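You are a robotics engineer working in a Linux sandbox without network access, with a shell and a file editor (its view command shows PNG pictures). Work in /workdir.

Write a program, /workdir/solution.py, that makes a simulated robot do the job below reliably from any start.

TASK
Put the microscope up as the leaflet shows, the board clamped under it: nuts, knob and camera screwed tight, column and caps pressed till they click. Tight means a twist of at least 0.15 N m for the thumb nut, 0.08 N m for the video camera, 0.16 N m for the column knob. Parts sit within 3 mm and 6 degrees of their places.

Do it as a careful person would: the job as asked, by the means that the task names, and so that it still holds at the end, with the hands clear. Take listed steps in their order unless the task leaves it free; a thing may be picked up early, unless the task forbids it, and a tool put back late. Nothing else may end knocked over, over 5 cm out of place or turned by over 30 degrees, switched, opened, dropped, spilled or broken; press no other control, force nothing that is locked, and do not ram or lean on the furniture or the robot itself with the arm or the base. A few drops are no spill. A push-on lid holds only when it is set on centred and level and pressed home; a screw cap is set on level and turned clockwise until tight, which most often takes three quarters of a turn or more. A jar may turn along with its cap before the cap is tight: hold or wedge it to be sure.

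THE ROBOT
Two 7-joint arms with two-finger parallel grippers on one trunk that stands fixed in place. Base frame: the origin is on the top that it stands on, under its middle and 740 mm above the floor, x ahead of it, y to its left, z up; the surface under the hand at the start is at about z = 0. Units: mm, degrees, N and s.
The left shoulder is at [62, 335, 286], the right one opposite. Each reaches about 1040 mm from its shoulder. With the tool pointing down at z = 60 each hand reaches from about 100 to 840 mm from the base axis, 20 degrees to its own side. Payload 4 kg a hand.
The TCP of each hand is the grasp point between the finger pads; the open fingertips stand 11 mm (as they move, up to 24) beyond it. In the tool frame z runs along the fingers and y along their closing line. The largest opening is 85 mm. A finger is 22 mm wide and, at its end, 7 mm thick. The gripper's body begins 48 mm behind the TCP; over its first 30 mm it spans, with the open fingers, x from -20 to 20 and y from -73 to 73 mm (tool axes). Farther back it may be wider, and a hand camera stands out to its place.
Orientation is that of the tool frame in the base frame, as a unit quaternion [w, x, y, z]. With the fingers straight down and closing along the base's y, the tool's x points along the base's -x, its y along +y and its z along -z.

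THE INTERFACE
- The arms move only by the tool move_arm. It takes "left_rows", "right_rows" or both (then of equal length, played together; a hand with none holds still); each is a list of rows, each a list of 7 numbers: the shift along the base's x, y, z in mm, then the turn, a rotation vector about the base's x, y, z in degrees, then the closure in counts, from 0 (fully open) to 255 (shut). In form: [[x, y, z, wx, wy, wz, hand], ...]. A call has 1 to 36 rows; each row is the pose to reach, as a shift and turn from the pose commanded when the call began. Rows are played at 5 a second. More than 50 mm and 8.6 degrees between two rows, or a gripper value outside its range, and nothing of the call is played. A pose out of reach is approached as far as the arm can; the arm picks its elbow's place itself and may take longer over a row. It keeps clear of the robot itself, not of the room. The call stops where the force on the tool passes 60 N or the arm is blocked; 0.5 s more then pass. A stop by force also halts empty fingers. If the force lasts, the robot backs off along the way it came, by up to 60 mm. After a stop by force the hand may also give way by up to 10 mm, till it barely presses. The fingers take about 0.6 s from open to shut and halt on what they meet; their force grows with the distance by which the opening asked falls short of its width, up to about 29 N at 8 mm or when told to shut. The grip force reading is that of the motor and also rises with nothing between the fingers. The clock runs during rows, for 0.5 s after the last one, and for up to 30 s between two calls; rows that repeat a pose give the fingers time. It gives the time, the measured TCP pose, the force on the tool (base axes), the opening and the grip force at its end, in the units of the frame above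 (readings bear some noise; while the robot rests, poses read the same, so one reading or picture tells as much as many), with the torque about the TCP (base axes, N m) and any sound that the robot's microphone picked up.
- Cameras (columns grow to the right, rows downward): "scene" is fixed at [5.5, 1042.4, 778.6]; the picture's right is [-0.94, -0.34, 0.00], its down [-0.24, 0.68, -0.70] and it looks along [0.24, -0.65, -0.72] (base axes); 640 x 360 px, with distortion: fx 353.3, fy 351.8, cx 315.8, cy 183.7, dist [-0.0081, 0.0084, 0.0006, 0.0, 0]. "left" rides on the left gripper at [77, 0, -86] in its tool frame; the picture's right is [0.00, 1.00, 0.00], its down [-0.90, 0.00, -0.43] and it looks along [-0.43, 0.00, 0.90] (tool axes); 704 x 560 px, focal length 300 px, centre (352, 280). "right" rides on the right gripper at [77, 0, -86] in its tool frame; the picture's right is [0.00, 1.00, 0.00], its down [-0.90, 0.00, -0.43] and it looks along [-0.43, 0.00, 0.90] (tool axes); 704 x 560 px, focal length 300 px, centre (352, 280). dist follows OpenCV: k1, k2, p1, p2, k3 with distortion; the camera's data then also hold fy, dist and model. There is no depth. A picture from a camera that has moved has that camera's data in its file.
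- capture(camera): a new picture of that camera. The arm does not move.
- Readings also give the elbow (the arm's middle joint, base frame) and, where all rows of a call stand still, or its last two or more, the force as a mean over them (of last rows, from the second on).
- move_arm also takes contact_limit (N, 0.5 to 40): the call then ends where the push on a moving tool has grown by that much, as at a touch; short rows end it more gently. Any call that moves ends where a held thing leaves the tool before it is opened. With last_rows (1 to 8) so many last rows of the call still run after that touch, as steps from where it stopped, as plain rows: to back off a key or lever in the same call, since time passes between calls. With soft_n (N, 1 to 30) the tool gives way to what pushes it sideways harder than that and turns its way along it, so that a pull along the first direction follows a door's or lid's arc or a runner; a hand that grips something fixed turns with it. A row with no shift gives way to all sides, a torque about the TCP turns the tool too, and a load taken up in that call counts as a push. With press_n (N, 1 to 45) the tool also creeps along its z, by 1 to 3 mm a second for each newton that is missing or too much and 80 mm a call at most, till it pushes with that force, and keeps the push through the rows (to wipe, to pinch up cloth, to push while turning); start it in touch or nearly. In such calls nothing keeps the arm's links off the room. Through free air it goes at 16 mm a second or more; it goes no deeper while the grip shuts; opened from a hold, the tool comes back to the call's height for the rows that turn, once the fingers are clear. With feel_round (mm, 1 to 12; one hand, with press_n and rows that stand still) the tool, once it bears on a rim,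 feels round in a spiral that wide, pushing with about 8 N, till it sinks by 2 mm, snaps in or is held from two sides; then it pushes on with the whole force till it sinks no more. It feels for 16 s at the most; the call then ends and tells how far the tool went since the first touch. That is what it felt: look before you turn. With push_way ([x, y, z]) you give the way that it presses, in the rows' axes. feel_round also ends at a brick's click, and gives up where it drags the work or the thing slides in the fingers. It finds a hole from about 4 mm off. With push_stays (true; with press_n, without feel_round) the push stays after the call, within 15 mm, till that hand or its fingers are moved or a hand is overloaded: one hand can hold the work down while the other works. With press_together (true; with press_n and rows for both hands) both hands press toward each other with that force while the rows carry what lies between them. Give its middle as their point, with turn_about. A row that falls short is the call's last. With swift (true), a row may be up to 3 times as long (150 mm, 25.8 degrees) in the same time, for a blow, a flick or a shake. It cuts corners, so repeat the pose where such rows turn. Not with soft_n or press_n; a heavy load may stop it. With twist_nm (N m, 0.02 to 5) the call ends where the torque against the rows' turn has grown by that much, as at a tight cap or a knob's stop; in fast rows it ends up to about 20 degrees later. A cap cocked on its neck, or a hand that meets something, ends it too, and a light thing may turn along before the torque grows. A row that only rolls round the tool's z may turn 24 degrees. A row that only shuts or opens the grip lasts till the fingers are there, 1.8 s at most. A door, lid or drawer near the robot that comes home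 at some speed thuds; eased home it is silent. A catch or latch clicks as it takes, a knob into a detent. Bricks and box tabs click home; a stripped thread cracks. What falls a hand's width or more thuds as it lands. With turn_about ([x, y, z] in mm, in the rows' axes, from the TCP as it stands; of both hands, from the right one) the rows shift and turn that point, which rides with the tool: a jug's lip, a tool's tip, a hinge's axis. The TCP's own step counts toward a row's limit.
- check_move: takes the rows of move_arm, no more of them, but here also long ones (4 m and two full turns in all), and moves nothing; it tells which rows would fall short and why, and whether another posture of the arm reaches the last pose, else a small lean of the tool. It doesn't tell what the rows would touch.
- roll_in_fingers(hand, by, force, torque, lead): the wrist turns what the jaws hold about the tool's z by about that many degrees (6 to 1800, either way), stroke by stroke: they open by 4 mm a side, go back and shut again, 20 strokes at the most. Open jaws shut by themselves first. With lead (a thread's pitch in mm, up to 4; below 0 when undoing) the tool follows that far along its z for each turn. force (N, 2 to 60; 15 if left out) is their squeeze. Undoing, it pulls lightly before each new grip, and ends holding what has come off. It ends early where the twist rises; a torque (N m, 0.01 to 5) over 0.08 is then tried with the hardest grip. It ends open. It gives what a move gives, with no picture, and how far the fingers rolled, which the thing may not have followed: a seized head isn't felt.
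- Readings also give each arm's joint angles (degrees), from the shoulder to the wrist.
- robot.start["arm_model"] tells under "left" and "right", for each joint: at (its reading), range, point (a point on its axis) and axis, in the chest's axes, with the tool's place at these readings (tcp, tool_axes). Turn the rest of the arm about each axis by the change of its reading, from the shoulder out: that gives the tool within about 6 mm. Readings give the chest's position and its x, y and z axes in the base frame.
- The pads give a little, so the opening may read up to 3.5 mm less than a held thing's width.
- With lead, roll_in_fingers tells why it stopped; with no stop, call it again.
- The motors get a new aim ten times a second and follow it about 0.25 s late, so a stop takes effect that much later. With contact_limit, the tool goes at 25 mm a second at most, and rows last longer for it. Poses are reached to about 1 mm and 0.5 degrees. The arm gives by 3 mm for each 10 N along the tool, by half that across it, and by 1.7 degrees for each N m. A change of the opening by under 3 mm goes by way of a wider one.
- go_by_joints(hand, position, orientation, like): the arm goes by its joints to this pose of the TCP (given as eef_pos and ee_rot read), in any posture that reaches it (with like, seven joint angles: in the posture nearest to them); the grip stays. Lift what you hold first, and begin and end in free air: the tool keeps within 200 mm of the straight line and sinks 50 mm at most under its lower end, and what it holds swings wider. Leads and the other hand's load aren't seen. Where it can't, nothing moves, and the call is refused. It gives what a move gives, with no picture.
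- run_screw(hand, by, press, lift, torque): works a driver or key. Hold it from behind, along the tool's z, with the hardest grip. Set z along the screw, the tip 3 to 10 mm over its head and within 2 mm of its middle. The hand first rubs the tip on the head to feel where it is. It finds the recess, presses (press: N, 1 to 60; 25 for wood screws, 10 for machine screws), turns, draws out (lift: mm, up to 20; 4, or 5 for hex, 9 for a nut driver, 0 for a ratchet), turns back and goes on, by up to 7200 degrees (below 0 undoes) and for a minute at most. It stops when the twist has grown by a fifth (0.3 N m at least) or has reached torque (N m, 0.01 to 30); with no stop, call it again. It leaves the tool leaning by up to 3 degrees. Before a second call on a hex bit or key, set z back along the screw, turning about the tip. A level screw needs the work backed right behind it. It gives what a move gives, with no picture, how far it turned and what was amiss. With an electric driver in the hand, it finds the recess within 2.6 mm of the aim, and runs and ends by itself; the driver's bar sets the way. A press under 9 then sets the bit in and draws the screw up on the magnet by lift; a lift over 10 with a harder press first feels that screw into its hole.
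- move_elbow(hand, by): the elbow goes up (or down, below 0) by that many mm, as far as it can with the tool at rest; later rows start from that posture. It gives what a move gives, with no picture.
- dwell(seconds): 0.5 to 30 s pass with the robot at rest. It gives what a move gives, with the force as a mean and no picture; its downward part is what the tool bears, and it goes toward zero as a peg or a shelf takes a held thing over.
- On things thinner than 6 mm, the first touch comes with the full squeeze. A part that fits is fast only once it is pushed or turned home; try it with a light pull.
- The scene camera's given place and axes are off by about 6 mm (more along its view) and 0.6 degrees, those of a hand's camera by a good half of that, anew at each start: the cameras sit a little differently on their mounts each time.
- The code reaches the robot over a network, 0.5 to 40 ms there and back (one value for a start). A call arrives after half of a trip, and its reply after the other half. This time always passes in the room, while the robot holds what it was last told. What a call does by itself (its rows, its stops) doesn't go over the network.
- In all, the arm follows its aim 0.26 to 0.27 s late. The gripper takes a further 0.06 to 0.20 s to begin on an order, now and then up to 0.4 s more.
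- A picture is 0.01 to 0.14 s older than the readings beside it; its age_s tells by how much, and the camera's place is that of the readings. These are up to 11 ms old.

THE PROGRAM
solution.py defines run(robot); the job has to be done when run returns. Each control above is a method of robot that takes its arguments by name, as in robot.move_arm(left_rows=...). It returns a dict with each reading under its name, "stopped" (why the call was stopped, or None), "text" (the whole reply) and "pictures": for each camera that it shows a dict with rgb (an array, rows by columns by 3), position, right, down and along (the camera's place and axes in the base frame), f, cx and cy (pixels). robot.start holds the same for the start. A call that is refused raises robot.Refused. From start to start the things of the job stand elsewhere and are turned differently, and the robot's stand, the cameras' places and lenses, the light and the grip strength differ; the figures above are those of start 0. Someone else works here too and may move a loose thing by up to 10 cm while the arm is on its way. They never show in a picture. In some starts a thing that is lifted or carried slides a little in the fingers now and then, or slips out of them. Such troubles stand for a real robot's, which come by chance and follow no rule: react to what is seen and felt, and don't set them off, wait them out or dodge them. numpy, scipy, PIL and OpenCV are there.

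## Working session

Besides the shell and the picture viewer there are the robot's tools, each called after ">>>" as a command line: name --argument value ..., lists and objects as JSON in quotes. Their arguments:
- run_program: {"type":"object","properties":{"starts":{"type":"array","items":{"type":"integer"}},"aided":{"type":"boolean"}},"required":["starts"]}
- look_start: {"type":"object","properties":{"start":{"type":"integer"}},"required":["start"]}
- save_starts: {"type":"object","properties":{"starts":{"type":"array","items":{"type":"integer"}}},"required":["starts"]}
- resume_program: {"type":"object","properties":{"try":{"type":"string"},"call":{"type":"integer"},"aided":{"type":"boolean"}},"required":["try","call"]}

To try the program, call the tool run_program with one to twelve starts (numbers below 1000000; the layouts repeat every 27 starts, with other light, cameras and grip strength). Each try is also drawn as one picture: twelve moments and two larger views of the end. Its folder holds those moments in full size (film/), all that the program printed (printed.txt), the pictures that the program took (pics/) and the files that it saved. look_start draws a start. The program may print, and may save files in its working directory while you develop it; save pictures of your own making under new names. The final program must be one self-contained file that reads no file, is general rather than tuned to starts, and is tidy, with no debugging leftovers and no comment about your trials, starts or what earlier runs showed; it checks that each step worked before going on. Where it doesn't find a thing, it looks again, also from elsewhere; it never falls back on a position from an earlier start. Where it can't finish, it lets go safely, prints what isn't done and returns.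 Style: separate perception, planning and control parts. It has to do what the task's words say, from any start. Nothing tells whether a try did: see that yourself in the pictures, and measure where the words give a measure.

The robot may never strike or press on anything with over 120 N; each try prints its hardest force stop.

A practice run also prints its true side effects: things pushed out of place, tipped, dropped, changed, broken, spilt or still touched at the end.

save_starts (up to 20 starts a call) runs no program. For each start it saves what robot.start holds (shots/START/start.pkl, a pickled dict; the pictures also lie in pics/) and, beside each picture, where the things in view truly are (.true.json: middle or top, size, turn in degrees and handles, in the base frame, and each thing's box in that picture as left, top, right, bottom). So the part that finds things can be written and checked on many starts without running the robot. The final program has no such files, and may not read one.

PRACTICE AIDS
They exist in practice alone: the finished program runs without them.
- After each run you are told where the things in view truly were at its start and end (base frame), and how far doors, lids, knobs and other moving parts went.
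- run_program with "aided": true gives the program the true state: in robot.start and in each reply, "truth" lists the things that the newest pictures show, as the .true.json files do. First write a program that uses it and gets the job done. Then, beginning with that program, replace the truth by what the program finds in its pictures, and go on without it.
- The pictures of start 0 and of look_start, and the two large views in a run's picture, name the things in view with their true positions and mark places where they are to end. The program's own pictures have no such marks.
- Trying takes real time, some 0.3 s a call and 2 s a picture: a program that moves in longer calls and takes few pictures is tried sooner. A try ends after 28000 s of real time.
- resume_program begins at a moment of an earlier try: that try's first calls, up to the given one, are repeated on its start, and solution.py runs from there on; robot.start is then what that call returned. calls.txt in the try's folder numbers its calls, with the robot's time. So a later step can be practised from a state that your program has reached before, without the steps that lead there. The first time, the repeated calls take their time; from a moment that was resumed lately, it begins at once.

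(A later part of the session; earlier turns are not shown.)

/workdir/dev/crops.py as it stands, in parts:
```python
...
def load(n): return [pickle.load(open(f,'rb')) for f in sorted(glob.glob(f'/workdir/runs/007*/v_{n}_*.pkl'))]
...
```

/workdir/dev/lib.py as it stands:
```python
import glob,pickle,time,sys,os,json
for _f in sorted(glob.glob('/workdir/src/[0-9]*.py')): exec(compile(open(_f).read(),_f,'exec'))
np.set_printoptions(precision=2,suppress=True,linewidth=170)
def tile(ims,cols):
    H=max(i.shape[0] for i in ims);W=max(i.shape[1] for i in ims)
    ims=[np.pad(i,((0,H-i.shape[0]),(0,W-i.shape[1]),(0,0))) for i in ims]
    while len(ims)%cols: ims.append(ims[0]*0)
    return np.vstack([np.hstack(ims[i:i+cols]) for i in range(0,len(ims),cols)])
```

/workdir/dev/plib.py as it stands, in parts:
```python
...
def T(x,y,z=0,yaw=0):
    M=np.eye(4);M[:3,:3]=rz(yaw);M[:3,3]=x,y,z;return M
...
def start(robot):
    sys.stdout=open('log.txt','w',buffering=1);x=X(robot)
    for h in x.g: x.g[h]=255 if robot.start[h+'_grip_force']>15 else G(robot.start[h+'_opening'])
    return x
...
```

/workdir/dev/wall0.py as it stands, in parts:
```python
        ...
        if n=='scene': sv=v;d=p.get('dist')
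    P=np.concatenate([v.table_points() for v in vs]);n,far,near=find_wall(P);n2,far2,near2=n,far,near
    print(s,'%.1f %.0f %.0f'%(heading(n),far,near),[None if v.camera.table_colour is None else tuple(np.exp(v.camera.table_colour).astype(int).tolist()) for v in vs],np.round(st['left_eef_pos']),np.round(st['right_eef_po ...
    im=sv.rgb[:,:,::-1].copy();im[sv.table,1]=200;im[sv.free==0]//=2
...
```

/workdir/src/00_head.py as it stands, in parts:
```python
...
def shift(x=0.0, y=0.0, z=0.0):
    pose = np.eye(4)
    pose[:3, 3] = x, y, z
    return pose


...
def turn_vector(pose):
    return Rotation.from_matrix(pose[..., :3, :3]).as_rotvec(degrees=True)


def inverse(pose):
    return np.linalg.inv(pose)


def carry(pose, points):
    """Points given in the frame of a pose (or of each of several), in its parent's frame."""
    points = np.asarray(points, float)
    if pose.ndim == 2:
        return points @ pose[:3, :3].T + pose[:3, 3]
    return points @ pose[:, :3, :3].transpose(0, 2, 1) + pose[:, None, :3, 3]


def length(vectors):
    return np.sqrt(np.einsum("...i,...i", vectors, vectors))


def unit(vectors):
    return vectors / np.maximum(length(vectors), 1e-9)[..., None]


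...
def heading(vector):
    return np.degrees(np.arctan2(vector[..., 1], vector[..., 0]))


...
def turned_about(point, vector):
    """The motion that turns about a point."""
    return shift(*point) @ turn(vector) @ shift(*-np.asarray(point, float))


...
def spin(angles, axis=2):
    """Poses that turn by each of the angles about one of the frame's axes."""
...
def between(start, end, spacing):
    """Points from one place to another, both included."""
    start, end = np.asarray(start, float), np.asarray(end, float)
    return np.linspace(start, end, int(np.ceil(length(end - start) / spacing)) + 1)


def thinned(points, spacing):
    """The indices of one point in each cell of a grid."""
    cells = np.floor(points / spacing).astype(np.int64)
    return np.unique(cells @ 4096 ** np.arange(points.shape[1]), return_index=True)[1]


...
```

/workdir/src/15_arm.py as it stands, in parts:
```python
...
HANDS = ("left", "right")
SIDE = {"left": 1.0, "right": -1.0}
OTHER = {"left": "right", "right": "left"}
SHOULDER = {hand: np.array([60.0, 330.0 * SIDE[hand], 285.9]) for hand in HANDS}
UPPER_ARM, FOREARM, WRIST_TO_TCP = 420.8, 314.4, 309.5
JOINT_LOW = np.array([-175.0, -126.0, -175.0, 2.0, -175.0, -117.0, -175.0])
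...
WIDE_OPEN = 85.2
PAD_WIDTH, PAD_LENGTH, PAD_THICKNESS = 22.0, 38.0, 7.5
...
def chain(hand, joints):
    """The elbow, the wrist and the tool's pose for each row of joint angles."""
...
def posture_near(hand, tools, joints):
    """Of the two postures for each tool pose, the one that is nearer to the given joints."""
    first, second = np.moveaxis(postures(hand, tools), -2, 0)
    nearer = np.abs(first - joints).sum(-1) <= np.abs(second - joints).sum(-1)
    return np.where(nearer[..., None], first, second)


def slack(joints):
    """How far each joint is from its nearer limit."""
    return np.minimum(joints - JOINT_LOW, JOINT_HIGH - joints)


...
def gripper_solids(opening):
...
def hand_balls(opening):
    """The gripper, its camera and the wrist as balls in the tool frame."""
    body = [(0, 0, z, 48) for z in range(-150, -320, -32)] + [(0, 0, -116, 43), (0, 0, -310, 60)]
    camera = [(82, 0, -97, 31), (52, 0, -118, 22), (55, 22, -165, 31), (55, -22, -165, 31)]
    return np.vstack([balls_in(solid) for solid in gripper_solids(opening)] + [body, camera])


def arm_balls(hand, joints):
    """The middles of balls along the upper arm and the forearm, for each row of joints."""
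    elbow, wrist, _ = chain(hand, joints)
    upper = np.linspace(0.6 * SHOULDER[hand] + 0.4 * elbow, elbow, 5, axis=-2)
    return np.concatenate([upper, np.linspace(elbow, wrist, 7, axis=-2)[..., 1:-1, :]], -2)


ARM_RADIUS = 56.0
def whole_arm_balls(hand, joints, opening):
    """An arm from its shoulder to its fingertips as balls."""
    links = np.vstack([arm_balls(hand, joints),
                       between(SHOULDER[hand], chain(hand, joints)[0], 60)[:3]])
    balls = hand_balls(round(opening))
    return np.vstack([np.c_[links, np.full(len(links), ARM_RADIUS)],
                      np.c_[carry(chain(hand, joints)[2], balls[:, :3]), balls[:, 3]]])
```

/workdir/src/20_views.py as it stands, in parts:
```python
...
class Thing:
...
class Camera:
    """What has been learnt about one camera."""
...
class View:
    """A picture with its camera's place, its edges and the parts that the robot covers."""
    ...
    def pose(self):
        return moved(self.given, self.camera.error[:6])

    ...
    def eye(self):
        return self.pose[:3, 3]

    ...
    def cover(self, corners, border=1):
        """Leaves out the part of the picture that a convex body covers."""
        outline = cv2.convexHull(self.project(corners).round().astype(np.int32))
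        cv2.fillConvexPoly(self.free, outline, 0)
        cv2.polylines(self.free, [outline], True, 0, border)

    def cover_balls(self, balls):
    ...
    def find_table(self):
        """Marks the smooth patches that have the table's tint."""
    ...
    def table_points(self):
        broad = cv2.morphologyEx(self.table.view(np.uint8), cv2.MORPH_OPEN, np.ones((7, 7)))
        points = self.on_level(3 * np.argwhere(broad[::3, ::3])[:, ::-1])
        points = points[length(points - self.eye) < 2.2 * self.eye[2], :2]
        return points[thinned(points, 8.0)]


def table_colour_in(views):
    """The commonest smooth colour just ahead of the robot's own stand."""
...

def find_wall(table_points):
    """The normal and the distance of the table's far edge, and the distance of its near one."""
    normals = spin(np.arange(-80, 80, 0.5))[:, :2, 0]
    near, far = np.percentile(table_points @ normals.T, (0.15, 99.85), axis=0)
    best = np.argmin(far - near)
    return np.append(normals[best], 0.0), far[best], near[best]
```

```bash
cd /workdir && cat > dev/wall1.py <<'EOF'
exec(open('/workdir/dev/lib.py').read())
ims=[]
for s in map(int,sys.argv[1:]):
    st=pickle.load(open(f'/workdir/shots/{s}/start.pkl','rb'))
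    for n,p in st['pictures'].items():
        v=View(p,Camera())
        for h in HANDS:
            b=whole_arm_balls(h,st[h+'_joint angles'],85)
            v.cover_balls(b[:13] if h==n else b)
            if h==n:
                for so in gripper_solids(85): v.cover(carry(chain(h,st[h+'_joint angles'])[2],so.rings.reshape(-1,3)),20)
        for so in ROBOT_STAND.solids:
            c=so.rings.reshape(-1,3)
            if (carry(inverse(v.pose),c)[:,2]>5).all(): v.cover(c)
        v.camera.table_colour=table_colour_in([v]);v.find_table()
        im=v.rgb[:,:,::-1].copy();im[v.table,1]=200;im[v.free==0]//=2
        ims.append(cv2.resize(im,None,fx=.6,fy=.6,interpolation=cv2.INTER_AREA))
cv2.imwrite('/workdir/view/a.png',tile(ims,3))
EOF
python dev/wall1.py 4 24 3
```

```text
(no output)
```

View /workdir/view/a.png

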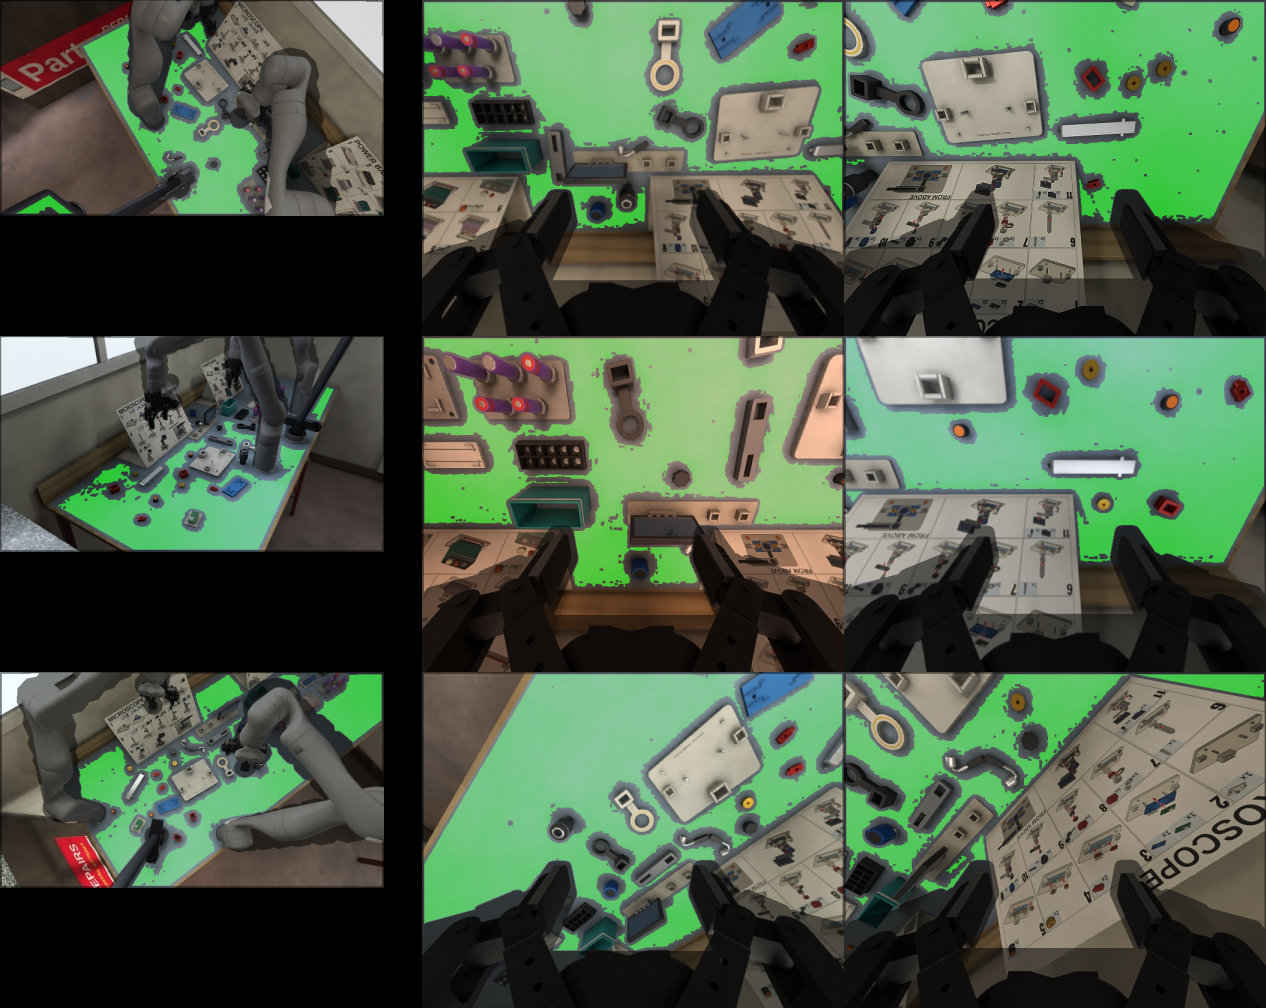

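```bash
cd /workdir && python - <<'EOF'
s=open('src/20_views.py').read()
a=s.index('def find_wall(')
s=s[:a]+'''class Table:
    """The table as far as it has been seen. A wall stands behind its far edge."""

    def __init__(self, views):
        points = np.concatenate([view.table_points() for view in views])
        cells = tuple((points // 50 + 40).clip(0, 79).astype(int).T)
        taken = np.zeros((80, 80), np.uint8)
        taken[cells] = 1
        pieces = cv2.connectedComponents(cv2.dilate(taken, np.ones((3, 3))))[1][cells]
        points = points[pieces == np.bincount(pieces).argmax()]
        points = points[thinned(points, 12.0)]
        ways = spin(np.arange(-80, 80, 0.5))
        near, far = np.percentile(points @ ways[:, :2, 0].T, (0.15, 99.85), axis=0)
        self.axes = ways[np.argmin(far - near), :3, :2]
        self.low, self.high = np.percentile(points @ self.axes[:2], (0.15, 99.85), axis=0)

    def depth_of(self, points):
        """How far within the table's edges points lie, seen from above."""
        local = points @ self.axes
        return np.minimum(local - self.low, self.high - local).min(-1)

    def from_wall(self, points):
        return self.high[0] + 50.0 - points @ self.axes[:, 0]
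'''
open('src/20_views.py','w').write(s)
s=open('dev/wall0.py').read()
s=s.replace("P=np.concatenate([v.table_points() for v in vs]);n,far,near=find_wall(P);n2,far2,near2=n,far,near","T=Table(vs);n=T.axes[:,0];far=T.high[0];near=T.low[0]")
a=s.index("    print(s,");b=s.index("\n",a)
s=s[:a]+"    print(s,'%.1f'%heading(n),T.low.round(),T.high.round(),end=' | ')"+s[b:]
open('dev/wall0.py','w').write(s)
EOF
python dev/wall0.py; grep -h "" runs/010_start7/log.txt | cut -c1-260 | head -40
```

```text
0 1.0 [ -71. -416.] [693. 901.] | 1 0.0 [ -75. -652.] [ 682. 1296.] | 2 1.5 [  -91. -1008.] [682. 409.] | 3 44.0 [ -218. -1544.] [534. 250.] | 4 -0.5 [ -67. -440.] [678. 919.] | 5 -0.5 [  -78. -1064.] [678. 705.] | 6 0.0 [ -71. -861.] [700. 490.] | 7 0.0 [ -69. -722.] [677. 700.] | 8 -0.5 [ -75. -850.] [697. 559.] | 9 44.5 [ -227. -1402.] [536. 236.] | 10 0.0 [  -68. -1234.] [686. 497.] | 11 -2.5 [  -87. -1381.] [686. 528.] | 12 -0.5 [ -65. -500.] [692. 719.] | 13 0.5 [-125. -658.] [632. 551.] | 14 1.5 [ -76. -831.] [707. 693.] | 15 -0.5 [ -69. -461.] [687. 911.] | 16 0.0 [-121. -983.] [649. 449.] | 17 1.0 [  -77. -1040.] [681. 402.] | 18 0.0 [  -74. -1060.] [687. 807.] | 19 44.0 [ -203. -1260.] [543. 262.] | 20 0.5 [ -59. -583.] [705. 809.] | 21 44.5 [ -220. -1541.] [539. 253.] | 22 3.5 [ -128. -1063.] [689. 381.] | 23 -0.5 [-129. -365.] [ 643. 1054.] | 24 0.0 [ -77. -405.] [ 694. 1003.] | 25 0.0 [  -67. -1110.] [689. 506.] | 26 0.0 [ -77. -643.] [681. 721.] | picked p [112.6, -81.4, 27.5] F [-0.7, 0.0, 0.1] T [0.0, -0.01, -0.02] op 18.0 gf 30.3 q7 48.1 t 108.3 | None [] []
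lifted p [112.5, -82.2, 67.9] F [0.5, 0.0, -0.5] T [0.0, 0.04, 0.01] op 18.0 gf 29.6 q7 53.5 t 109.9 | None [] []
   true {'name': 'lens arm', 'centre': [201.0, 94.0, 197.0], 'yaw': 90.0, 'tilt': 0, 'foot_top_z': [182.0, 212.0]}
lens arm p [200.0, 93.9, 95.6] F [0.1, 0.0, 0.1] T [-0.02, 0.02, -0.02] op 18.0 gf 29.6 q7 -55.6 t 129.7 | stopped in row 27 (right hand): the force on the tool changed by as mu [] []
[199.11368375  94.          96.05799053]
   true {'name': 'lens arm', 'centre': [201.0, 94.0, 83.0], 'yaw': 90.0, 'tilt': 1, 'foot_top_z': [67.0, 99.0]}
picked p [357.6, -275.0, 72.8] F [-1.1, 0.1, -0.2] T [-0.01, 0.03, -0.01] op 40.2 gf 29.9 q7 -10.4 t 144.3 | None [] []
lifted p [356.4, -274.9, 112.1] F [-0.2, -0.9, -1.8] T [0.0, 0.0, 0.02] op 40.2 gf 29.7 q7 -10.4 t 145.8 | None [] []
   true {'name': 'zoom lens', 'centre': [231.0, 94.0, 129.0], 'yaw': -115.0, 'tilt': 0, 'foot_top_z': [91.0, 167.0]}
zoom down p [231.8, 94.1, 122.0] F [2.3, 0.0, -1.5] T [0.01, -0.01, -0.03] op 40.2 gf 29.5 q7 -68.5 t 157.6 | stopped in row 11 (right hand): the force on the tool changed by as mu [] []
want [232.          94.         124.69158284]
press10 p [232.0, 94.6, 121.5] F [1.0, -3.9, 10.6] T [-0.17, 0.07, 0.04] op 40.2 gf 29.8 q7 -68.4 t 159.7 | None [] []
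   true {'name': 'zoom lens', 'centre': [232.0, 94.0, 87.0], 'yaw': -116.0, 'tilt': 1, 'foot_top_z': [48.0, 125.0]}
picked p [150.7, -265.4, 39.3] F [0.5, -0.6, 0.2] T [0.05, -0.02, 0.03] op 41.3 gf 29.8 q7 -0.6 t 175.2 | None [] []
lifted p [149.3, -265.0, 79.5] F [0.8, 0.0, -0.4] T [0.01, 0.02, -0.02] op 41.3 gf 30.1 q7 -0.8 t 176.7 | None [] []
camera p [243.2, 93.9, 163.6] F [-0.2, -0.1, -0.1] T [0.0, 0.06, -0.01] op 41.3 gf 29.7 q7 -42.6 t 187.3 | stopped in row 9 (right hand): the force on the tool changed by as muc [] []
[243.34579142  94.         163.65148719]
   true {'name': 'zoom lens', 'centre': [232.0, 94.0, 87.0], 'yaw': -67.0, 'tilt': 1, 'foot_top_z': [48.0, 125.0]}
roll p [231.2, 94.4, 167.3] F [0.5, -1.1, 0.5] T [0.01, 0.02, 0.01] op 61.8 gf 0.1 q7 -51.5 t 256.9 | None ['fingers rolled: 700.0', 'strokes: 6'] ['fingers rolled', 'strokes']
   true {'name': 'zoom lens', 'centre': [232.0, 94.0, 87.0], 'yaw': -49.0, 'tilt': 1, 'foot_top_z': [48.0, 125.0]}
roll p [230.9, 93.7, 165.4] F [0.2, 0.2, 1.0] T [0.01, 0.0, 0.0] op 62.1 gf 0.1 q7 -34.9 t 316.9 | None ['fingers rolled: 700.0', 'strokes: 6'] ['fingers rolled', 'strokes']
   true {'name': 'zoom lens', 'centre': [232.0, 96.0, 87.0], 'yaw': 138.0, 'tilt': 1, 'foot_top_z': [48.0, 125.0]}
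roll p [231.9, 95.4, 164.6] F [0.3, 0.3, 0.3] T [-0.02, 0.0, 0.01] op 62.5 gf 0.2 q7 -172.7 t 367.0 | None ['fingers rolled: 700.0', 'strokes: 5'] ['fingers rolled', 'strokes']
   true {'name': 'zoom lens', 'centre': [233.0, 93.0, 93.0], 'yaw': 55.0, 'tilt': 5, 'foot_top_z': [53.0, 134.0]}
   true {'name': 'zoom lens', 'centre': [232.0, 98.0, 91.0], 'yaw': 24.0, 'tilt': 3, 'foot_top_z': [51.0, 130.0]}
picked p [217.6, -186.3, 32.6] F [0.3, -0.2, -0.7] T [-0.02, -0.03, -0.03] op 31.7 gf 28.8 q7 1.8 t 387.6 | None [] []
lifted p [217.1, -186.9, 72.6] F [0.2, -0.6, -0.4] T [-0.02, -0.04, 0.0] op 31.7 gf 30.1 q7 1.9 t 389.1 | None [] []
knob p [162.6, 96.3, 208.3] F [-0.3, -0.6, 0.3] T [0.02, 0.01, 0.01] op 31.0 gf 28.5 q7 -2.2 t 399.3 | stopped in row 8 (right hand): the force on the tool changed by as muc [] []
[162.85510868  97.19130905 202.50837215]
roll p [162.4, 93.8, 206.1] F [0.1, 0.1, -0.1] T [-0.02, 0.0, -0.02] op 0.0 gf 24.5 q7 -76.5 t 412.0 | the jaws are shut, and hold nothing ['fingers rolled: 0.0', 'strokes: 0'] ['fingers rolled', 'strokes']
```

```bash
cd /workdir && cat >> src/20_views.py <<'EOF'


def view_without_robot(picture, camera, arms, carrier=None):
    """A view with the robot left out of it. The carrier is the arm that the camera rides on."""
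    view = View(picture, camera)
    for arm in arms:
        view.cover_balls(link_balls(arm.hand, arm.joints) if arm is carrier
                         else whole_arm_balls(arm.hand, arm.joints))
    if carrier:
        for solid in gripper_solids(round(carrier.opening)):
            view.cover(carry(carrier.pose, solid.rings.reshape(-1, 3)),
                       7 if camera.calibrated else 30)
    for solid in ROBOT_STAND.solids:
        corners = solid.rings.reshape(-1, 3)
        if (carry(inverse(view.pose), corners)[:, 2] > 5).all():
            view.cover(corners)
    return view
EOF
python - <<'EOF'
s=open('/workdir/src/15_arm.py').read()
a=s.index('def arm_balls(')
s=s[:a]+'''def link_middles(hand, joints):
    """Points along the upper arm and the forearm, from the shoulder on, for each row of joints."""
    elbow, wrist, _ = chain(hand, joints)
    return np.concatenate([np.linspace(SHOULDER[hand], elbow, 8, axis=-2),
                           np.linspace(elbow, wrist, 7, axis=-2)[..., 1:-1, :]], -2)


def link_balls(hand, joints):
    middles = link_middles(hand, joints)
    return np.c_[middles, np.full(len(middles), ARM_RADIUS)]


def whole_arm_balls(hand, joints):
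    """An arm from its shoulder to its open fingers as balls."""
    balls = hand_balls(round(WIDE_OPEN))
    return np.vstack([link_balls(hand, joints),
                      np.c_[carry(chain(hand, joints)[2], balls[:, :3]), balls[:, 3]]])
'''
s=s.replace("UPPER_ARM, FOREARM, WRIST_TO_TCP = 420.8, 314.4, 309.5","UPPER_ARM, FOREARM, WRIST_TO_TCP, ARM_RADIUS = 420.8, 314.4, 309.5, 56.0")
open('/workdir/src/15_arm.py','w').write(s)
EOF
cat > src/30_routes.py <<'EOF'


# ======================================================================================
# Planning
# ======================================================================================

ROOMY = 25.0                # more room than this is no better
LOOKING_HEIGHT = 345.0
ABOVE_ALL = 295.0           # nothing on the table is taller
NO_LOAD = np.zeros((0, 4))


def parked(hand):
    return np.array([-110.0, 0.0, 0.0, 80.0, 0.0, 100.0, 0.0])


class Obstacles:
    """What one arm has to keep clear of.

    The pads are taken to stay above the floor, so that nothing lower is in their way."""

    def __init__(self, room, hand, other_joints, without=(), floor=0.0):
        self.hand, self.table = hand, room.table
        self.level = 0.0 if room.surveyed else ABOVE_ALL
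        self.other = whole_arm_balls(OTHER[hand], other_joints)
        points = np.concatenate([room.clutter] + [thing.points for thing in room.things
                                                  if thing not in without])
        self.all, self.above_floor = cKDTree(points), cKDTree(points[points[:, 2] > floor - 0.2])

    def room_for_balls(self, middles, radii, tree):
        """The least room round the balls of each row."""
        room = np.minimum(self.table.from_wall(middles) - radii, ROOMY)
        for group in (radii <= 12, radii > 12):
            if group.any():
                nearest = tree.query(middles[:, group], distance_upper_bound=radii[group].max() + ROOMY)[0]
                room[:, group] = np.minimum(room[:, group], nearest - radii[group])
        return room.min(1)

    def room_for_hand(self, tools, opening, load=NO_LOAD):
        balls = np.vstack([hand_balls(round(opening)), load])
        middles, radii = carry(tools, balls[:, :3]), balls[:, 3]
        pad = radii < PAD_THICKNESS * 0.7
        return np.min([self.room_for_balls(middles[:, pad], radii[pad], self.above_floor),
                       self.room_for_balls(middles[:, ~pad], radii[~pad], self.all),
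                       (middles[:, ~pad, 2] - radii[~pad]).min(1) - self.level], 0)

    def room_for_arm(self, joints, opening, load=NO_LOAD, tools=None):
        tools = chain(self.hand, joints)[2] if tools is None else tools
        links = link_middles(self.hand, joints)[:, 3:]
        bulk = np.concatenate([links, carry(tools, [(0, 0, 0), (50, 0, -100), (30, 0, -200), (0, 0, -300)])], 1)
        to_other = length(bulk[:, :, None] - self.other[:, :3]) - self.other[:, 3] - 65
        return np.min([self.room_for_hand(tools, opening, load), to_other.min((1, 2)),
                       self.room_for_balls(links, np.full(links.shape[1], ARM_RADIUS), self.all)], 0)


def raised(hand, joints, height):
    """The posture with the tool at least that high, drawn in as far as that needs."""
    _, wrist, tool = chain(hand, joints)
    rise = max(0.0, height - tool[2, 3])
    way = wrist + rise * Z - SHOULDER[hand]
    reach = min(length(way[:2]), np.sqrt(max(720.0 ** 2 - way[2] ** 2, 1.0)))
    pull = unit(way[:2]) * reach - way[:2] if rise else (0, 0)
    return posture_near(hand, shift(*pull, rise) @ tool, joints) if rise else joints


def tucked(joints):
    """A posture with the hand high up and close to the arm's own axis."""
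    return np.array([joints[0], -22.0, 0.0, 92.0, 0.0, 104.0, joints[6]])


def plan_route(obstacles, start, end, opening, load=NO_LOAD):
    """Postures by which the arm gets from one to another, as low as is safe; None if it can't."""
    hand, best_room, best = obstacles.hand, 0.0, None
    detours = [[]] + [[raised(hand, start, height), raised(hand, end, height)]
                      for height in (130, 190, 250, 310, 370, 430)]
    detours += [[up, tucked(up), tucked(down), down] for up, down in detours[2::2]]
    for detour in detours:
        stops = [start, *detour, end]
        if detour and slack(np.array(detour)).min() < min(0.0, slack(start).min()):
            continue
        joints = np.concatenate([between(a, b, 3.0) for a, b in zip(stops, stops[1:])])
        tools = chain(hand, joints)[2]
        room = obstacles.room_for_arm(joints, opening, load)
        room = np.minimum(room, tools[:, 2, 3] - 25 - obstacles.level)
        wanted = np.min([np.full(len(room), 18.0)]
                        + [room[k] - 1.5 + 0.1 * length(tools[:, :3, 3] - tools[k, :3, 3])
                           for k in (0, -1)], 0)
        if (room >= wanted).all():
            return straightened(hand, stops)
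        least = room[room < wanted].min()
        if least > best_room:
            best_room, best = least, stops
    return straightened(hand, best) if best_room > 2 else None


def straightened(hand, stops):
    """The stops after the first, with more wherever the tool would stray far from a line."""
    route = []
    for start, end in zip(stops, stops[1:]):
        if np.abs(end - start).max() > 0.05:
            track = chain(hand, np.linspace(start, end, 9))[2][:, :3, 3]
            strays = (length(track - np.linspace(track[0], track[-1], 9)).max() > 100
                      or track[:, 2].min() < track[[0, -1], 2].min() - 30)
            route += straightened(hand, [start, (start + end) / 2, end]) if strays else [end]
    return route


def survey_postures(hand, offset):
    """Postures on two rings round an arm, from which its camera sees all within its reach."""
    stops = [(265, 0, swing) for swing in np.arange(-90, 91, 45) + 45 * offset]
    stops += [(535, 12, swing) for swing in np.arange(100, -81, -20) + 20 * offset]
    tools = np.array([shift(*SHOULDER[hand][:2]) @ spin(SIDE[hand] * swing)
                      @ shift(reach, 0, LOOKING_HEIGHT) @ spin(180 - tilt, 1) @ spin(180)
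                      for reach, tilt, swing in stops])
    return posture_near(hand, tools, parked(hand))
EOF
cat > src/40_control.py <<'EOF'


# ======================================================================================
# Control
# ======================================================================================

class Trouble(Exception):
    """Something went wrong that a new try may mend."""


class Arm:
    """One arm and its gripper. Every motion is reckoned from the pose that was last read."""

    def __init__(self, robot, hand):
        self.robot, self.hand, self.closure = robot, hand, 0
        self.note(robot.start)

    def note(self, reply):
        read = {name: np.array(reply[f"{self.hand}_{name}"], float)
                for name in ("eef_pos", "ee_rot", "joint angles", "force", "opening")}
        self.pose = shift(*read["eef_pos"])
        self.pose[:3, :3] = Rotation.from_quat(np.roll(read["ee_rot"], -1)).as_matrix()
        self.joints, self.force = read["joint angles"], read["force"]
        self.opening = float(np.clip(read["opening"], 0, WIDE_OPEN))
        self.stopped, self.heard = reply.get("stopped") or "", str(reply.get("heard") or "")

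    def play(self, targets, **options):
        """Moves through tool poses, one for each row."""
        targets = np.array(targets)
        rows = np.c_[targets[:, :3, 3] - self.pose[:3, 3], turn_vector(targets @ inverse(self.pose))]
        rows = [[*row, self.closure] for row in rows.round(3).tolist()]
        self.note(self.robot.move_arm(**{f"{self.hand}_rows": rows}, **options))

    def glide(self, target, pace=30.0, **options):
        """Moves in a straight line, by about so many mm in a row."""
        start, (distance, angle) = self.pose, gap(self.pose, target)
        count = int(np.clip(np.ceil(max(distance / pace, angle / 6.0)), 1, 36))
        way, swing = target[:3, 3] - start[:3, 3], turn_vector(target @ inverse(start))
        self.play([shift(*share * way) @ turned_about(start[:3, 3], share * swing) @ start
                   for share in np.arange(1, count + 1) / count], **options)

    def settle(self, target, within=0.3):
        """Moves to a pose and takes out what the joints' friction leaves of the way."""
        for _ in range(5):
            if max(gap(self.pose, target)) > within:
                self.glide(target)

    def follow(self, route):
        for joints in route:
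            tool = chain(self.hand, joints)[2]
            self.note(self.robot.go_by_joints(
                hand=self.hand, position=tool[:3, 3].tolist(), like=joints.tolist(),
                orientation=np.roll(Rotation.from_matrix(tool[:3, :3]).as_quat(), 1).tolist()))
            if self.stopped:
                raise Trouble(f"the {self.hand} arm stopped on its way: {self.stopped}")
EOF
cat > dev/rec.py <<'EOF'
import pickle,sys,time
@dataclass
class Room0:
    table: object
    things: list
    clutter: np.ndarray
    surveyed: bool=False
def run(robot):
    sys.stdout=open('log.txt','w',buffering=1)
    arms={h:Arm(robot,h) for h in HANDS};cams={n:Camera() for n in('scene',*HANDS)};views=[];rec=[]
    def add(n,p,tag):
        v=view_without_robot(p,cams[n],arms.values(),arms.get(n))
        if cams[n].table_colour is None: cams[n].table_colour=table_colour_in([v])
        v.find_table();views.append(v)
        q=dict(p);q['rgb']=cv2.imencode('.png',np.asarray(p['rgb']))[1]
        rec.append((n,q,tag,{h:(a.joints,a.pose,a.opening) for h,a in arms.items()}))
    for n,p in robot.start['pictures'].items(): add(n,p,'start')
    room=Room0(Table(views),[Thing(ROBOT_STAND,np.eye(4))],np.zeros((0,3)))
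    for a in arms.values():
        if a.pose[2,3]<LOOKING_HEIGHT: a.glide(shift(z=LOOKING_HEIGHT-a.pose[2,3])@a.pose)
    def go(a,q):
        t=time.process_time();r=plan_route(Obstacles(room,a.hand,arms[OTHER[a.hand]].joints),a.joints,q,85);t=time.process_time()-t
        if r is None: print('no route',a.hand,a.joints,q.round());return False
        try: a.follow(r)
        except Exception as e: print('EXC',e);return False
        print(a.hand,len(r),q.round(),(a.joints-q).round(),a.pose[:3,3],'%.2f'%t);return True
    go(arms['left'],parked('left'))
    for h in('right','left'):
        a=arms[h]
        for q in survey_postures(h,0):
            tool=chain(h,q)[2];o=Obstacles(room,h,arms[OTHER[h]].joints)
            if room.table.depth_of(tool[:3,3])<-40 or o.room_for_arm(q[None],85)[0]<15: continue
            if go(a,q):
                add(h,robot.capture(camera=h)['pictures'][h],'survey');room.table=Table(views)
        go(a,parked(h))
    add('scene',robot.capture(camera='scene')['pictures']['scene'],'end')
    print(heading(room.table.axes[:,0]),room.table.low,room.table.high)
    pickle.dump(rec,open('rec.pkl','wb'))
EOF
cat src/[0-9]*.py dev/rec.py > solution.py
cat > /tmp/t.py <<'EOF'
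exec(open('/workdir/dev/lib.py').read())
for h in HANDS:
    q=survey_postures(h,0);print(q.round()[[0,2,5,10,14]]);print(chain(h,q)[2][[0,2,5,10,14],:3,3]);print(chain(h,parked(h))[2][:3,3],chain(h,tucked(parked(h)*0))[2][:3,3])
EOF
python /tmp/t.py
```

```text
[[  90.   -6.   -0.  105.   -0.   81.   -0.]
 [  -0.   -6.   -0.  105.    0.   81.   -0.]
 [-100.   22.    0.   73.   -0.   73.   -0.]
 [  -0.   22.    0.   73.    0.   73.   -0.]
 [  80.   22.    0.   73.    0.   73.   -0.]]
[[  58.7    65.    345.  ]
 [ 325.    328.7   345.  ]
 [ -31.62  857.1   345.  ]
 [ 595.    328.7   345.  ]
 [ 151.62 -197.1   345.  ]]
[-44.68 621.4  451.79] [230.16 328.7  475.79]
[[  90.   -6.   -0.  105.   -0.   81.    0.]
 [   0.   -6.   -0.  105.   -0.   81.    0.]
 [-100.   22.    0.   73.   -0.   73.    0.]
 [   0.   22.    0.   73.   -0.   73.    0.]
 [  80.   22.    0.   73.    0.   73.    0.]]
[[  58.7   -65.    345.  ]
 [ 325.   -328.7   345.  ]
 [ -31.62 -857.1   345.  ]
 [ 595.   -328.7   345.  ]
 [ 151.62  197.1   345.  ]]
[ -44.68 -621.4   451.79] [ 230.16 -328.7   475.79]
```

>>> run_program --starts '[3,4,1,24]'

```text
start 3: the program ran to its end; ended at 114 s after 60 calls; force stops 0; side effects: none; picture: runs/015_start3/film.png
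truly, at the start (base frame, mm): microscope foot middle [310.0, -137.0, 20.0], turned -50.0 degrees; stage plate middle [157.0, -26.0, 6.0], turned -60.0 degrees; logic board middle [38.0, 105.0, 15.0], turned -20.0 degrees; board clamp middle [241.0, 23.0, 5.0], turned -41.0 degrees; column spacer middle [120.0, -156.0, 12.0], turned -157.0 degrees; board clamp middle [309.0, 65.0, 5.0], turned 119.0 degrees; column spacer middle [7.0, -97.0, 12.0], turned -105.0 degrees; ring light middle [404.0, -285.0, 12.0], turned 127.0 degrees; lens arm middle [520.0, -352.0, 15.0], turned -39.0 degrees; zoom lens middle [430.0, -452.0, 38.0], turned 82.0 degrees; screen bracket middle [566.0, -228.0, 10.0], turned -45.0 degrees; small screen middle [705.0, -257.0, 55.0], turned -47.0 degrees; side lamp middle [496.0, -65.0, 8.0], turned 152.0 degrees; side lamp middle [472.0, -135.0, 8.0], turned 25.0 degrees; thumb nut middle [381.0, -19.0, 7.0], turned 69.0 degrees; dimmer cap middle [84.0, 242.0, 8.0], turned -50.0 degrees
truly, at the end (base frame, mm): microscope foot middle [310.0, -137.0, 20.0], turned -50.0 degrees; stage plate middle [157.0, -26.0, 6.0], turned -60.0 degrees; logic board middle [38.0, 105.0, 15.0], turned -20.0 degrees; board clamp middle [241.0, 23.0, 5.0], turned -41.0 degrees; column spacer middle [120.0, -156.0, 12.0], turned -157.0 degrees; board clamp middle [309.0, 65.0, 5.0], turned 119.0 degrees; column spacer middle [7.0, -97.0, 12.0], turned -105.0 degrees; ring light middle [404.0, -285.0, 12.0], turned 127.0 degrees; lens arm middle [520.0, -352.0, 15.0], turned -39.0 degrees; zoom lens middle [430.0, -452.0, 38.0], turned 82.0 degrees; screen bracket middle [566.0, -228.0, 10.0], turned -45.0 degrees; small screen middle [705.0, -257.0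, 55.0], turned -47.0 degrees; side lamp middle [496.0, -65.0, 8.0], turned 152.0 degrees; side lamp middle [472.0, -135.0, 8.0], turned 25.0 degrees; thumb nut middle [381.0, -19.0, 7.0], turned 69.0 degrees; dimmer cap middle [84.0, 242.0, 8.0], turned -50.0 degrees

start 4: the program ran to its end; ended at 118 s after 76 calls; force stops 0; side effects: none; picture: runs/015_start4/film.png
truly, at the start (base frame, mm): microscope foot middle [391.0, 355.0, 20.0], turned 95.0 degrees; stage plate middle [202.0, 271.0, 6.0], turned 127.0 degrees; board clamp middle [240.0, 393.0, 5.0], turned 113.0 degrees; column spacer middle [353.0, 554.0, 12.0], turned 41.0 degrees; board clamp middle [579.0, 575.0, 5.0], turned 108.0 degrees; column spacer middle [150.0, 380.0, 12.0], turned 123.0 degrees; ring light middle [259.0, 131.0, 12.0], turned 90.0 degrees; lens arm middle [381.0, 175.0, 15.0], turned 157.0 degrees; zoom lens middle [554.0, 50.0, 38.0], turned -14.0 degrees; screen bracket middle [464.0, -115.0, 10.0], turned 177.0 degrees; small screen middle [477.0, -10.0, 55.0], turned -90.0 degrees; side lamp middle [39.0, 108.0, 8.0], turned -109.0 degrees; side lamp middle [435.0, 63.0, 10.0], turned 33.0 degrees; thumb nut middle [337.0, 682.0, 7.0], turned -41.0 degrees; dimmer cap middle [78.0, 649.0, 8.0], turned 33.0 degrees; thumb nut middle [360.0, 631.0, 7.0], turned -123.0 degrees
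truly, at the end (base frame, mm): microscope foot middle [391.0, 355.0, 20.0], turned 95.0 degrees; stage plate middle [202.0, 271.0, 6.0], turned 127.0 degrees; logic board middle [213.0, 590.0, 15.0], turned -112.0 degrees; board clamp middle [240.0, 393.0, 5.0], turned 113.0 degrees; column spacer middle [353.0, 554.0, 12.0], turned 41.0 degrees; board clamp middle [579.0, 575.0, 5.0], turned 108.0 degrees; column spacer middle [150.0, 380.0, 12.0], turned 123.0 degrees; ring light middle [259.0, 131.0, 12.0], turned 90.0 degrees; lens arm middle [381.0, 175.0, 15.0], turned 157.0 degrees; zoom lens middle [554.0, 50.0, 38.0], turned -14.0 degrees; screen bracket middle [464.0, -115.0, 10.0], turned 177.0 degrees; small screen middle [477.0, -10.0, 55.0], turned -90.0 degrees; side lamp middle [39.0, 108.0, 8.0], turned -109.0 degrees; side lamp middle [435.0, 63.0, 10.0], turned 33.0 degrees; thumb nut middle [337.0, 682.0, 7.0], turned -41.0 degrees; thumb nut middle [360.0, 631.0, 7.0], turned -123.0 degrees

start 1: the program ran to its end; ended at 105 s after 67 calls; force stops 2, the hardest at 60 N; side effects: none; picture: runs/015_start1/film.png
truly, at the start (base frame, mm): microscope foot middle [300.0, 671.0, 20.0], turned 180.0 degrees; stage plate middle [250.0, 920.0, 6.0], turned -90.0 degrees; logic board middle [194.0, 1051.0, 15.0], turned -98.0 degrees; board clamp middle [310.0, 1147.0, 5.0], turned 37.0 degrees; column spacer middle [142.0, 690.0, 12.0], turned 73.0 degrees; board clamp middle [87.0, 926.0, 5.0], turned -6.0 degrees; column spacer middle [324.0, 1019.0, 12.0], turned 168.0 degrees; ring light middle [65.0, 549.0, 12.0], turned -44.0 degrees; lens arm middle [612.0, 439.0, 15.0], turned 114.0 degrees; zoom lens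 middle [250.0, 398.0, 38.0], turned 156.0 degrees; screen bracket middle [371.0, 462.0, 10.0], turned -58.0 degrees; small screen middle [477.0, 390.0, 55.0], turned -90.0 degrees; side lamp middle [335.0, 320.0, 8.0], turned -169.0 degrees; side lamp middle [454.0, 709.0, 8.0], turned 123.0 degrees; thumb nut middle [358.0, 1154.0, 7.0], turned -167.0 degrees; dimmer cap middle [404.0, 778.0, 8.0], turned -46.0 degrees
truly, at the end (base frame, mm): microscope foot middle [300.0, 671.0, 20.0], turned 180.0 degrees; stage plate middle [250.0, 920.0, 6.0], turned -90.0 degrees; logic board middle [194.0, 1051.0, 15.0], turned -98.0 degrees; board clamp middle [310.0, 1147.0, 5.0], turned 37.0 degrees; column spacer middle [142.0, 690.0, 12.0], turned 73.0 degrees; board clamp middle [87.0, 926.0, 5.0], turned -6.0 degrees; column spacer middle [324.0, 1019.0, 12.0], turned 168.0 degrees; ring light middle [65.0, 549.0, 12.0], turned -44.0 degrees; lens arm middle [612.0, 439.0, 15.0], turned 114.0 degrees; zoom lens middle [250.0, 398.0, 38.0], turned 156.0 degrees; screen bracket middle [371.0, 462.0, 10.0], turned -58.0 degrees; small screen middle [477.0, 390.0, 55.0], turned -90.0 degrees; side lamp middle [335.0, 320.0, 8.0], turned -169.0 degrees; side lamp middle [454.0, 709.0, 8.0], turned 123.0 degrees; thumb nut middle [358.0, 1154.0, 7.0], turned -167.0 degrees; dimmer cap middle [404.0, 778.0, 8.0], turned -46.0 degrees

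start 24: the program ran to its end; ended at 112 s after 76 calls; force stops 0; side effects: none; picture: runs/015_start24/film.png
truly, at the start (base frame, mm): microscope foot middle [285.0, 420.0, 20.0], turned -90.0 degrees; stage plate middle [118.0, 538.0, 6.0], turned 80.0 degrees; logic board middle [179.0, 785.0, 15.0], turned -80.0 degrees; board clamp middle [188.0, 596.0, 5.0], turned -1.0 degrees; column spacer middle [348.0, 584.0, 12.0], turned 61.0 degrees; board clamp middle [342.0, 884.0, 5.0], turned 45.0 degrees; column spacer middle [541.0, 819.0, 12.0], turned -112.0 degrees; ring light middle [155.0, 210.0, 12.0], turned -80.0 degrees; lens arm middle [276.0, 20.0, 15.0], turned 101.0 degrees; zoom lens middle [159.0, 354.0, 38.0], turned 160.0 degrees; screen bracket middle [333.0, 237.0, 10.0], turned 4.0 degrees; small screen middle [477.0, 90.0, 55.0], turned -90.0 degrees; side lamp middle [507.0, 109.0, 13.0], turned -167.0 degrees; side lamp middle [557.0, 135.0, 8.0], turned 175.0 degrees; thumb nut middle [537.0, 692.0, 7.0], turned 154.0 degrees; dimmer cap middle [359.0, 778.0, 8.0], turned 167.0 degrees
truly, at the end (base frame, mm): microscope foot middle [285.0, 420.0, 20.0], turned -90.0 degrees; stage plate middle [118.0, 538.0, 6.0], turned 80.0 degrees; logic board middle [179.0, 785.0, 15.0], turned -80.0 degrees; board clamp middle [188.0, 596.0, 5.0], turned -1.0 degrees; column spacer middle [348.0, 584.0, 12.0], turned 61.0 degrees; board clamp middle [342.0, 884.0, 5.0], turned 45.0 degrees; column spacer middle [541.0, 819.0, 12.0], turned -112.0 degrees; ring light middle [155.0, 210.0, 12.0], turned -80.0 degrees; lens arm middle [276.0, 20.0, 15.0], turned 101.0 degrees; zoom lens middle [159.0, 354.0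, 38.0], turned 160.0 degrees; screen bracket middle [333.0, 237.0, 10.0], turned 4.0 degrees; small screen middle [477.0, 90.0, 55.0], turned -90.0 degrees; side lamp middle [507.0, 109.0, 13.0], turned -167.0 degrees; side lamp middle [557.0, 135.0, 8.0], turned 175.0 degrees; thumb nut middle [537.0, 692.0, 7.0], turned 154.0 degrees; dimmer cap middle [359.0, 778.0, 8.0], turned 167.0 degrees
```

```bash
cd /workdir && cut -c1-220 runs/015_start1/log.txt; grep -c . runs/015_*/log.txt; grep -h "EXC\|no route" runs/015_start{3,4,24}/log.txt; tail -qn1 runs/015_*/log.txt
```

```text
left 1 [-110.    0.    0.   80.    0.  100.    0.] [13. -0. 13.  0. -0.  0. -0.] [-44.6 621.  452.3] 0.05
right 1 [ 90.  -6.  -0. 105.  -0.  81.   0.] [-6.  0. -5. -0. -0.  0.  1.] [ 58.7 -65.2 345.1] 0.01
right 1 [ 45.  -6.  -0. 105.   0.  81.   0.] [ 1. -0.  1.  0.  0. -0. -0.] [ 246.8 -142.2  344.8] 0.01
right 1 [  0.  -6.  -0. 105.  -0.  81.   0.] [ 2. -0.  2. -0.  0.  0. -0.] [ 325.1 -329.1  345.3] 0.01
right 1 [-45.  -6.  -0. 105.  -0.  81.   0.] [ 3. -0.  2. -0.  0.  0. -0.] [ 247.9 -516.6  344.8] 0.01
right 1 [-90.  -6.  -0. 105.   0.  81.   0.] [ 4.  0.  4. -0.  0.  0. -1.] [  61.2 -595.4  344.9] 0.01
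EXC the right arm stopped on its way: stopped (right hand): the force on the tool passed its limit at 60 N (the readings are from after the stop); the commanded pose is now the measured one
EXC the right arm stopped on its way: stopped (right hand): the force on the tool passed its limit at 60 N (the readings are from after the stop); the commanded pose is now the measured one
right 1 [ 0. 22.  0. 73. -0. 73.  0.] [-0.  0. -1. -0.  1.  0. -0.] [ 595.  -328.5  345.3] 0.01
right 1 [20. 22.  0. 73. -0. 73.  0.] [-1. -0. -1.  0.  1. -0. -1.] [ 562.  -145.1  345.1] 0.01
right 1 [40. 22.  0. 73. -0. 73.  0.] [-0.  0. -0. -0.  0.  0. -0.] [469.2  15.2 345.3] 0.01
right 1 [60. 22.  0. 73.  0. 73.  0.] [-1.  0. -2. -0.  1.  0. -1.] [326.  134.3 345. ] 0.01
right 1 [80. 22.  0. 73.  0. 73.  0.] [-1.  0. -2. -0.  1.  0. -1.] [151.  197.1 344.3] 0.01
EXC the right arm stopped on its way: stopped (right hand): the arm was blocked (hand on something outside); the commanded pose is now the measured one
left 4 [ 90.  -6.  -0. 105.  -0.  81.  -0.] [-5. -0. -5. -0. -1. -0.  1.] [ 58.6  64.8 345.1] 0.01
left 1 [ 45.  -6.  -0. 105.   0.  81.  -0.] [ 2.  0.  2. -0.  0.  0. -0.] [246.9 141.2 345. ] 0.01
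left 1 [ -0.  -6.  -0. 105.   0.  81.  -0.] [ 1. -0.  1. -0. -0. -0.  0.] [325.2 328.9 344.7] 0.01
left 1 [-45.  -6.  -0. 105.  -0.  81.   0.] [ 1.  0.  1. -0.  0.  0. -0.] [248.1 516.8 345.4] 0.01
left 1 [-90.  -6.  -0. 105.   0.  81.  -0.] [ 7. -0.  6.  0.  1. -0. -1.] [ 61.3 595.2 344.9] 0.01
left 1 [-100.   22.    0.   73.   -0.   73.   -0.] [ 1. -0.  2.  0. -1. -0.  1.] [-31.6 856.6 344.7] 0.01
left 1 [-80.  22.   0.  73.  -0.  73.  -0.] [-2.  0. -3. -0.  2.  0. -1.] [154.3 856.6 345.3] 0.01
left 1 [-60.  22.   0.  73.  -0.  73.  -0.] [ 1.  0.  1.  0. -0.  0.  0.] [328.4 792.6 345. ] 0.01
left 1 [-40.  22.   0.  73.   0.  73.  -0.] [ 0.  0.  0. -0.  0.  0. -0.] [470.5 672.5 345.2] 0.01
left 1 [-20.  22.   0.  73.  -0.  73.  -0.] [ 0.  0.  0. -0.  0.  0.  0.] [563.  511.5 345.2] 0.01
left 1 [-0. 22.  0. 73.  0. 73. -0.] [ 0.  0.  0. -0.  0.  0. -0.] [595.4 328.2 345.5] 0.01
left 1 [20. 22.  0. 73. -0. 73. -0.] [-1.  0. -1. -0.  1.  0. -0.] [562.5 145.1 345. ] 0.01
left 1 [40. 22.  0. 73. -0. 73. -0.] [ 0.  0.  0. -0.  0.  0.  0.] [468.7 -15.1 345. ] 0.01
left 1 [60. 22.  0. 73.  0. 73. -0.] [-1.  0. -2. -0.  1.  0. -1.] [ 326.5 -134.3  345.1] 0.01
left 1 [80. 22.  0. 73.  0. 73. -0.] [-1. -0. -2.  0.  1. -1. -1.] [ 150.9 -197.   345. ] 0.01
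left 4 [-110.    0.    0.   80.    0.  100.    0.] [22. -1. 22.  1.  0.  0.  0.] [-44.6 620.7 452.2] 0.01
0.0 [-421.04931104 -657.56858839] [ 702.9269914  1295.09840488]
runs/015_start1/log.txt:31
runs/015_start24/log.txt:34
runs/015_start3/log.txt:23
runs/015_start4/log.txt:34
0.0 [-421.04931104 -657.56858839] [ 702.9269914  1295.09840488]
0.0 [-424.1952683  -954.27566691] [ 702.26655367 1001.71260209]
49.5 [ -324.53194715 -1535.3914912 ] [561.57643972 370.74775161]
0.0 [ -599.41874012 -1058.88141107] [710.63783086 913.52838338]
```

View /workdir/runs/015_start1/film.png

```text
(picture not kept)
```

```bash
cd /workdir && cat >> dev/lib.py <<'EOF'
class FakeArm:
    def __init__(s,h,t): s.hand=h;s.joints,s.pose,s.opening=t
def recfile(s): return sorted(glob.glob(f'/workdir/runs/*_start{s}/rec.pkl'))[-1]
def load_rec(s,tags=('start','survey','end')):
    cams={n:Camera() for n in('scene',*HANDS)};views=[]
    for n,p,tag,st in pickle.load(open(recfile(s),'rb')):
        if tag not in tags: continue
        p=dict(p,rgb=cv2.imdecode(p['rgb'],1));arms={h:FakeArm(h,t) for h,t in st.items()}
        v=view_without_robot(p,cams[n],arms.values(),arms.get(n));v.name=n;v.tag=tag
        if cams[n].table_colour is None: cams[n].table_colour=table_colour_in([v])
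        v.find_table();views.append(v)
    return views,cams
def masked(v,f=.4):
    im=v.rgb[:,:,::-1].copy();im[v.table,1]=200;im[v.free==0]//=2
    return cv2.resize(im,None,fx=f,fy=f,interpolation=cv2.INTER_AREA)
def save(im,n='a'): cv2.imwrite(f'/workdir/view/{n}.png',im)
EOF
cat > /tmp/t.py <<'EOF'
exec(open('/workdir/dev/lib.py').read())
t=time.time();V,c=load_rec(3);print(time.time()-t,len(V))
save(tile([masked(v,.36) for v in V],6))
EOF
python /tmp/t.py
```

```text
0.9073357582092285 23
```

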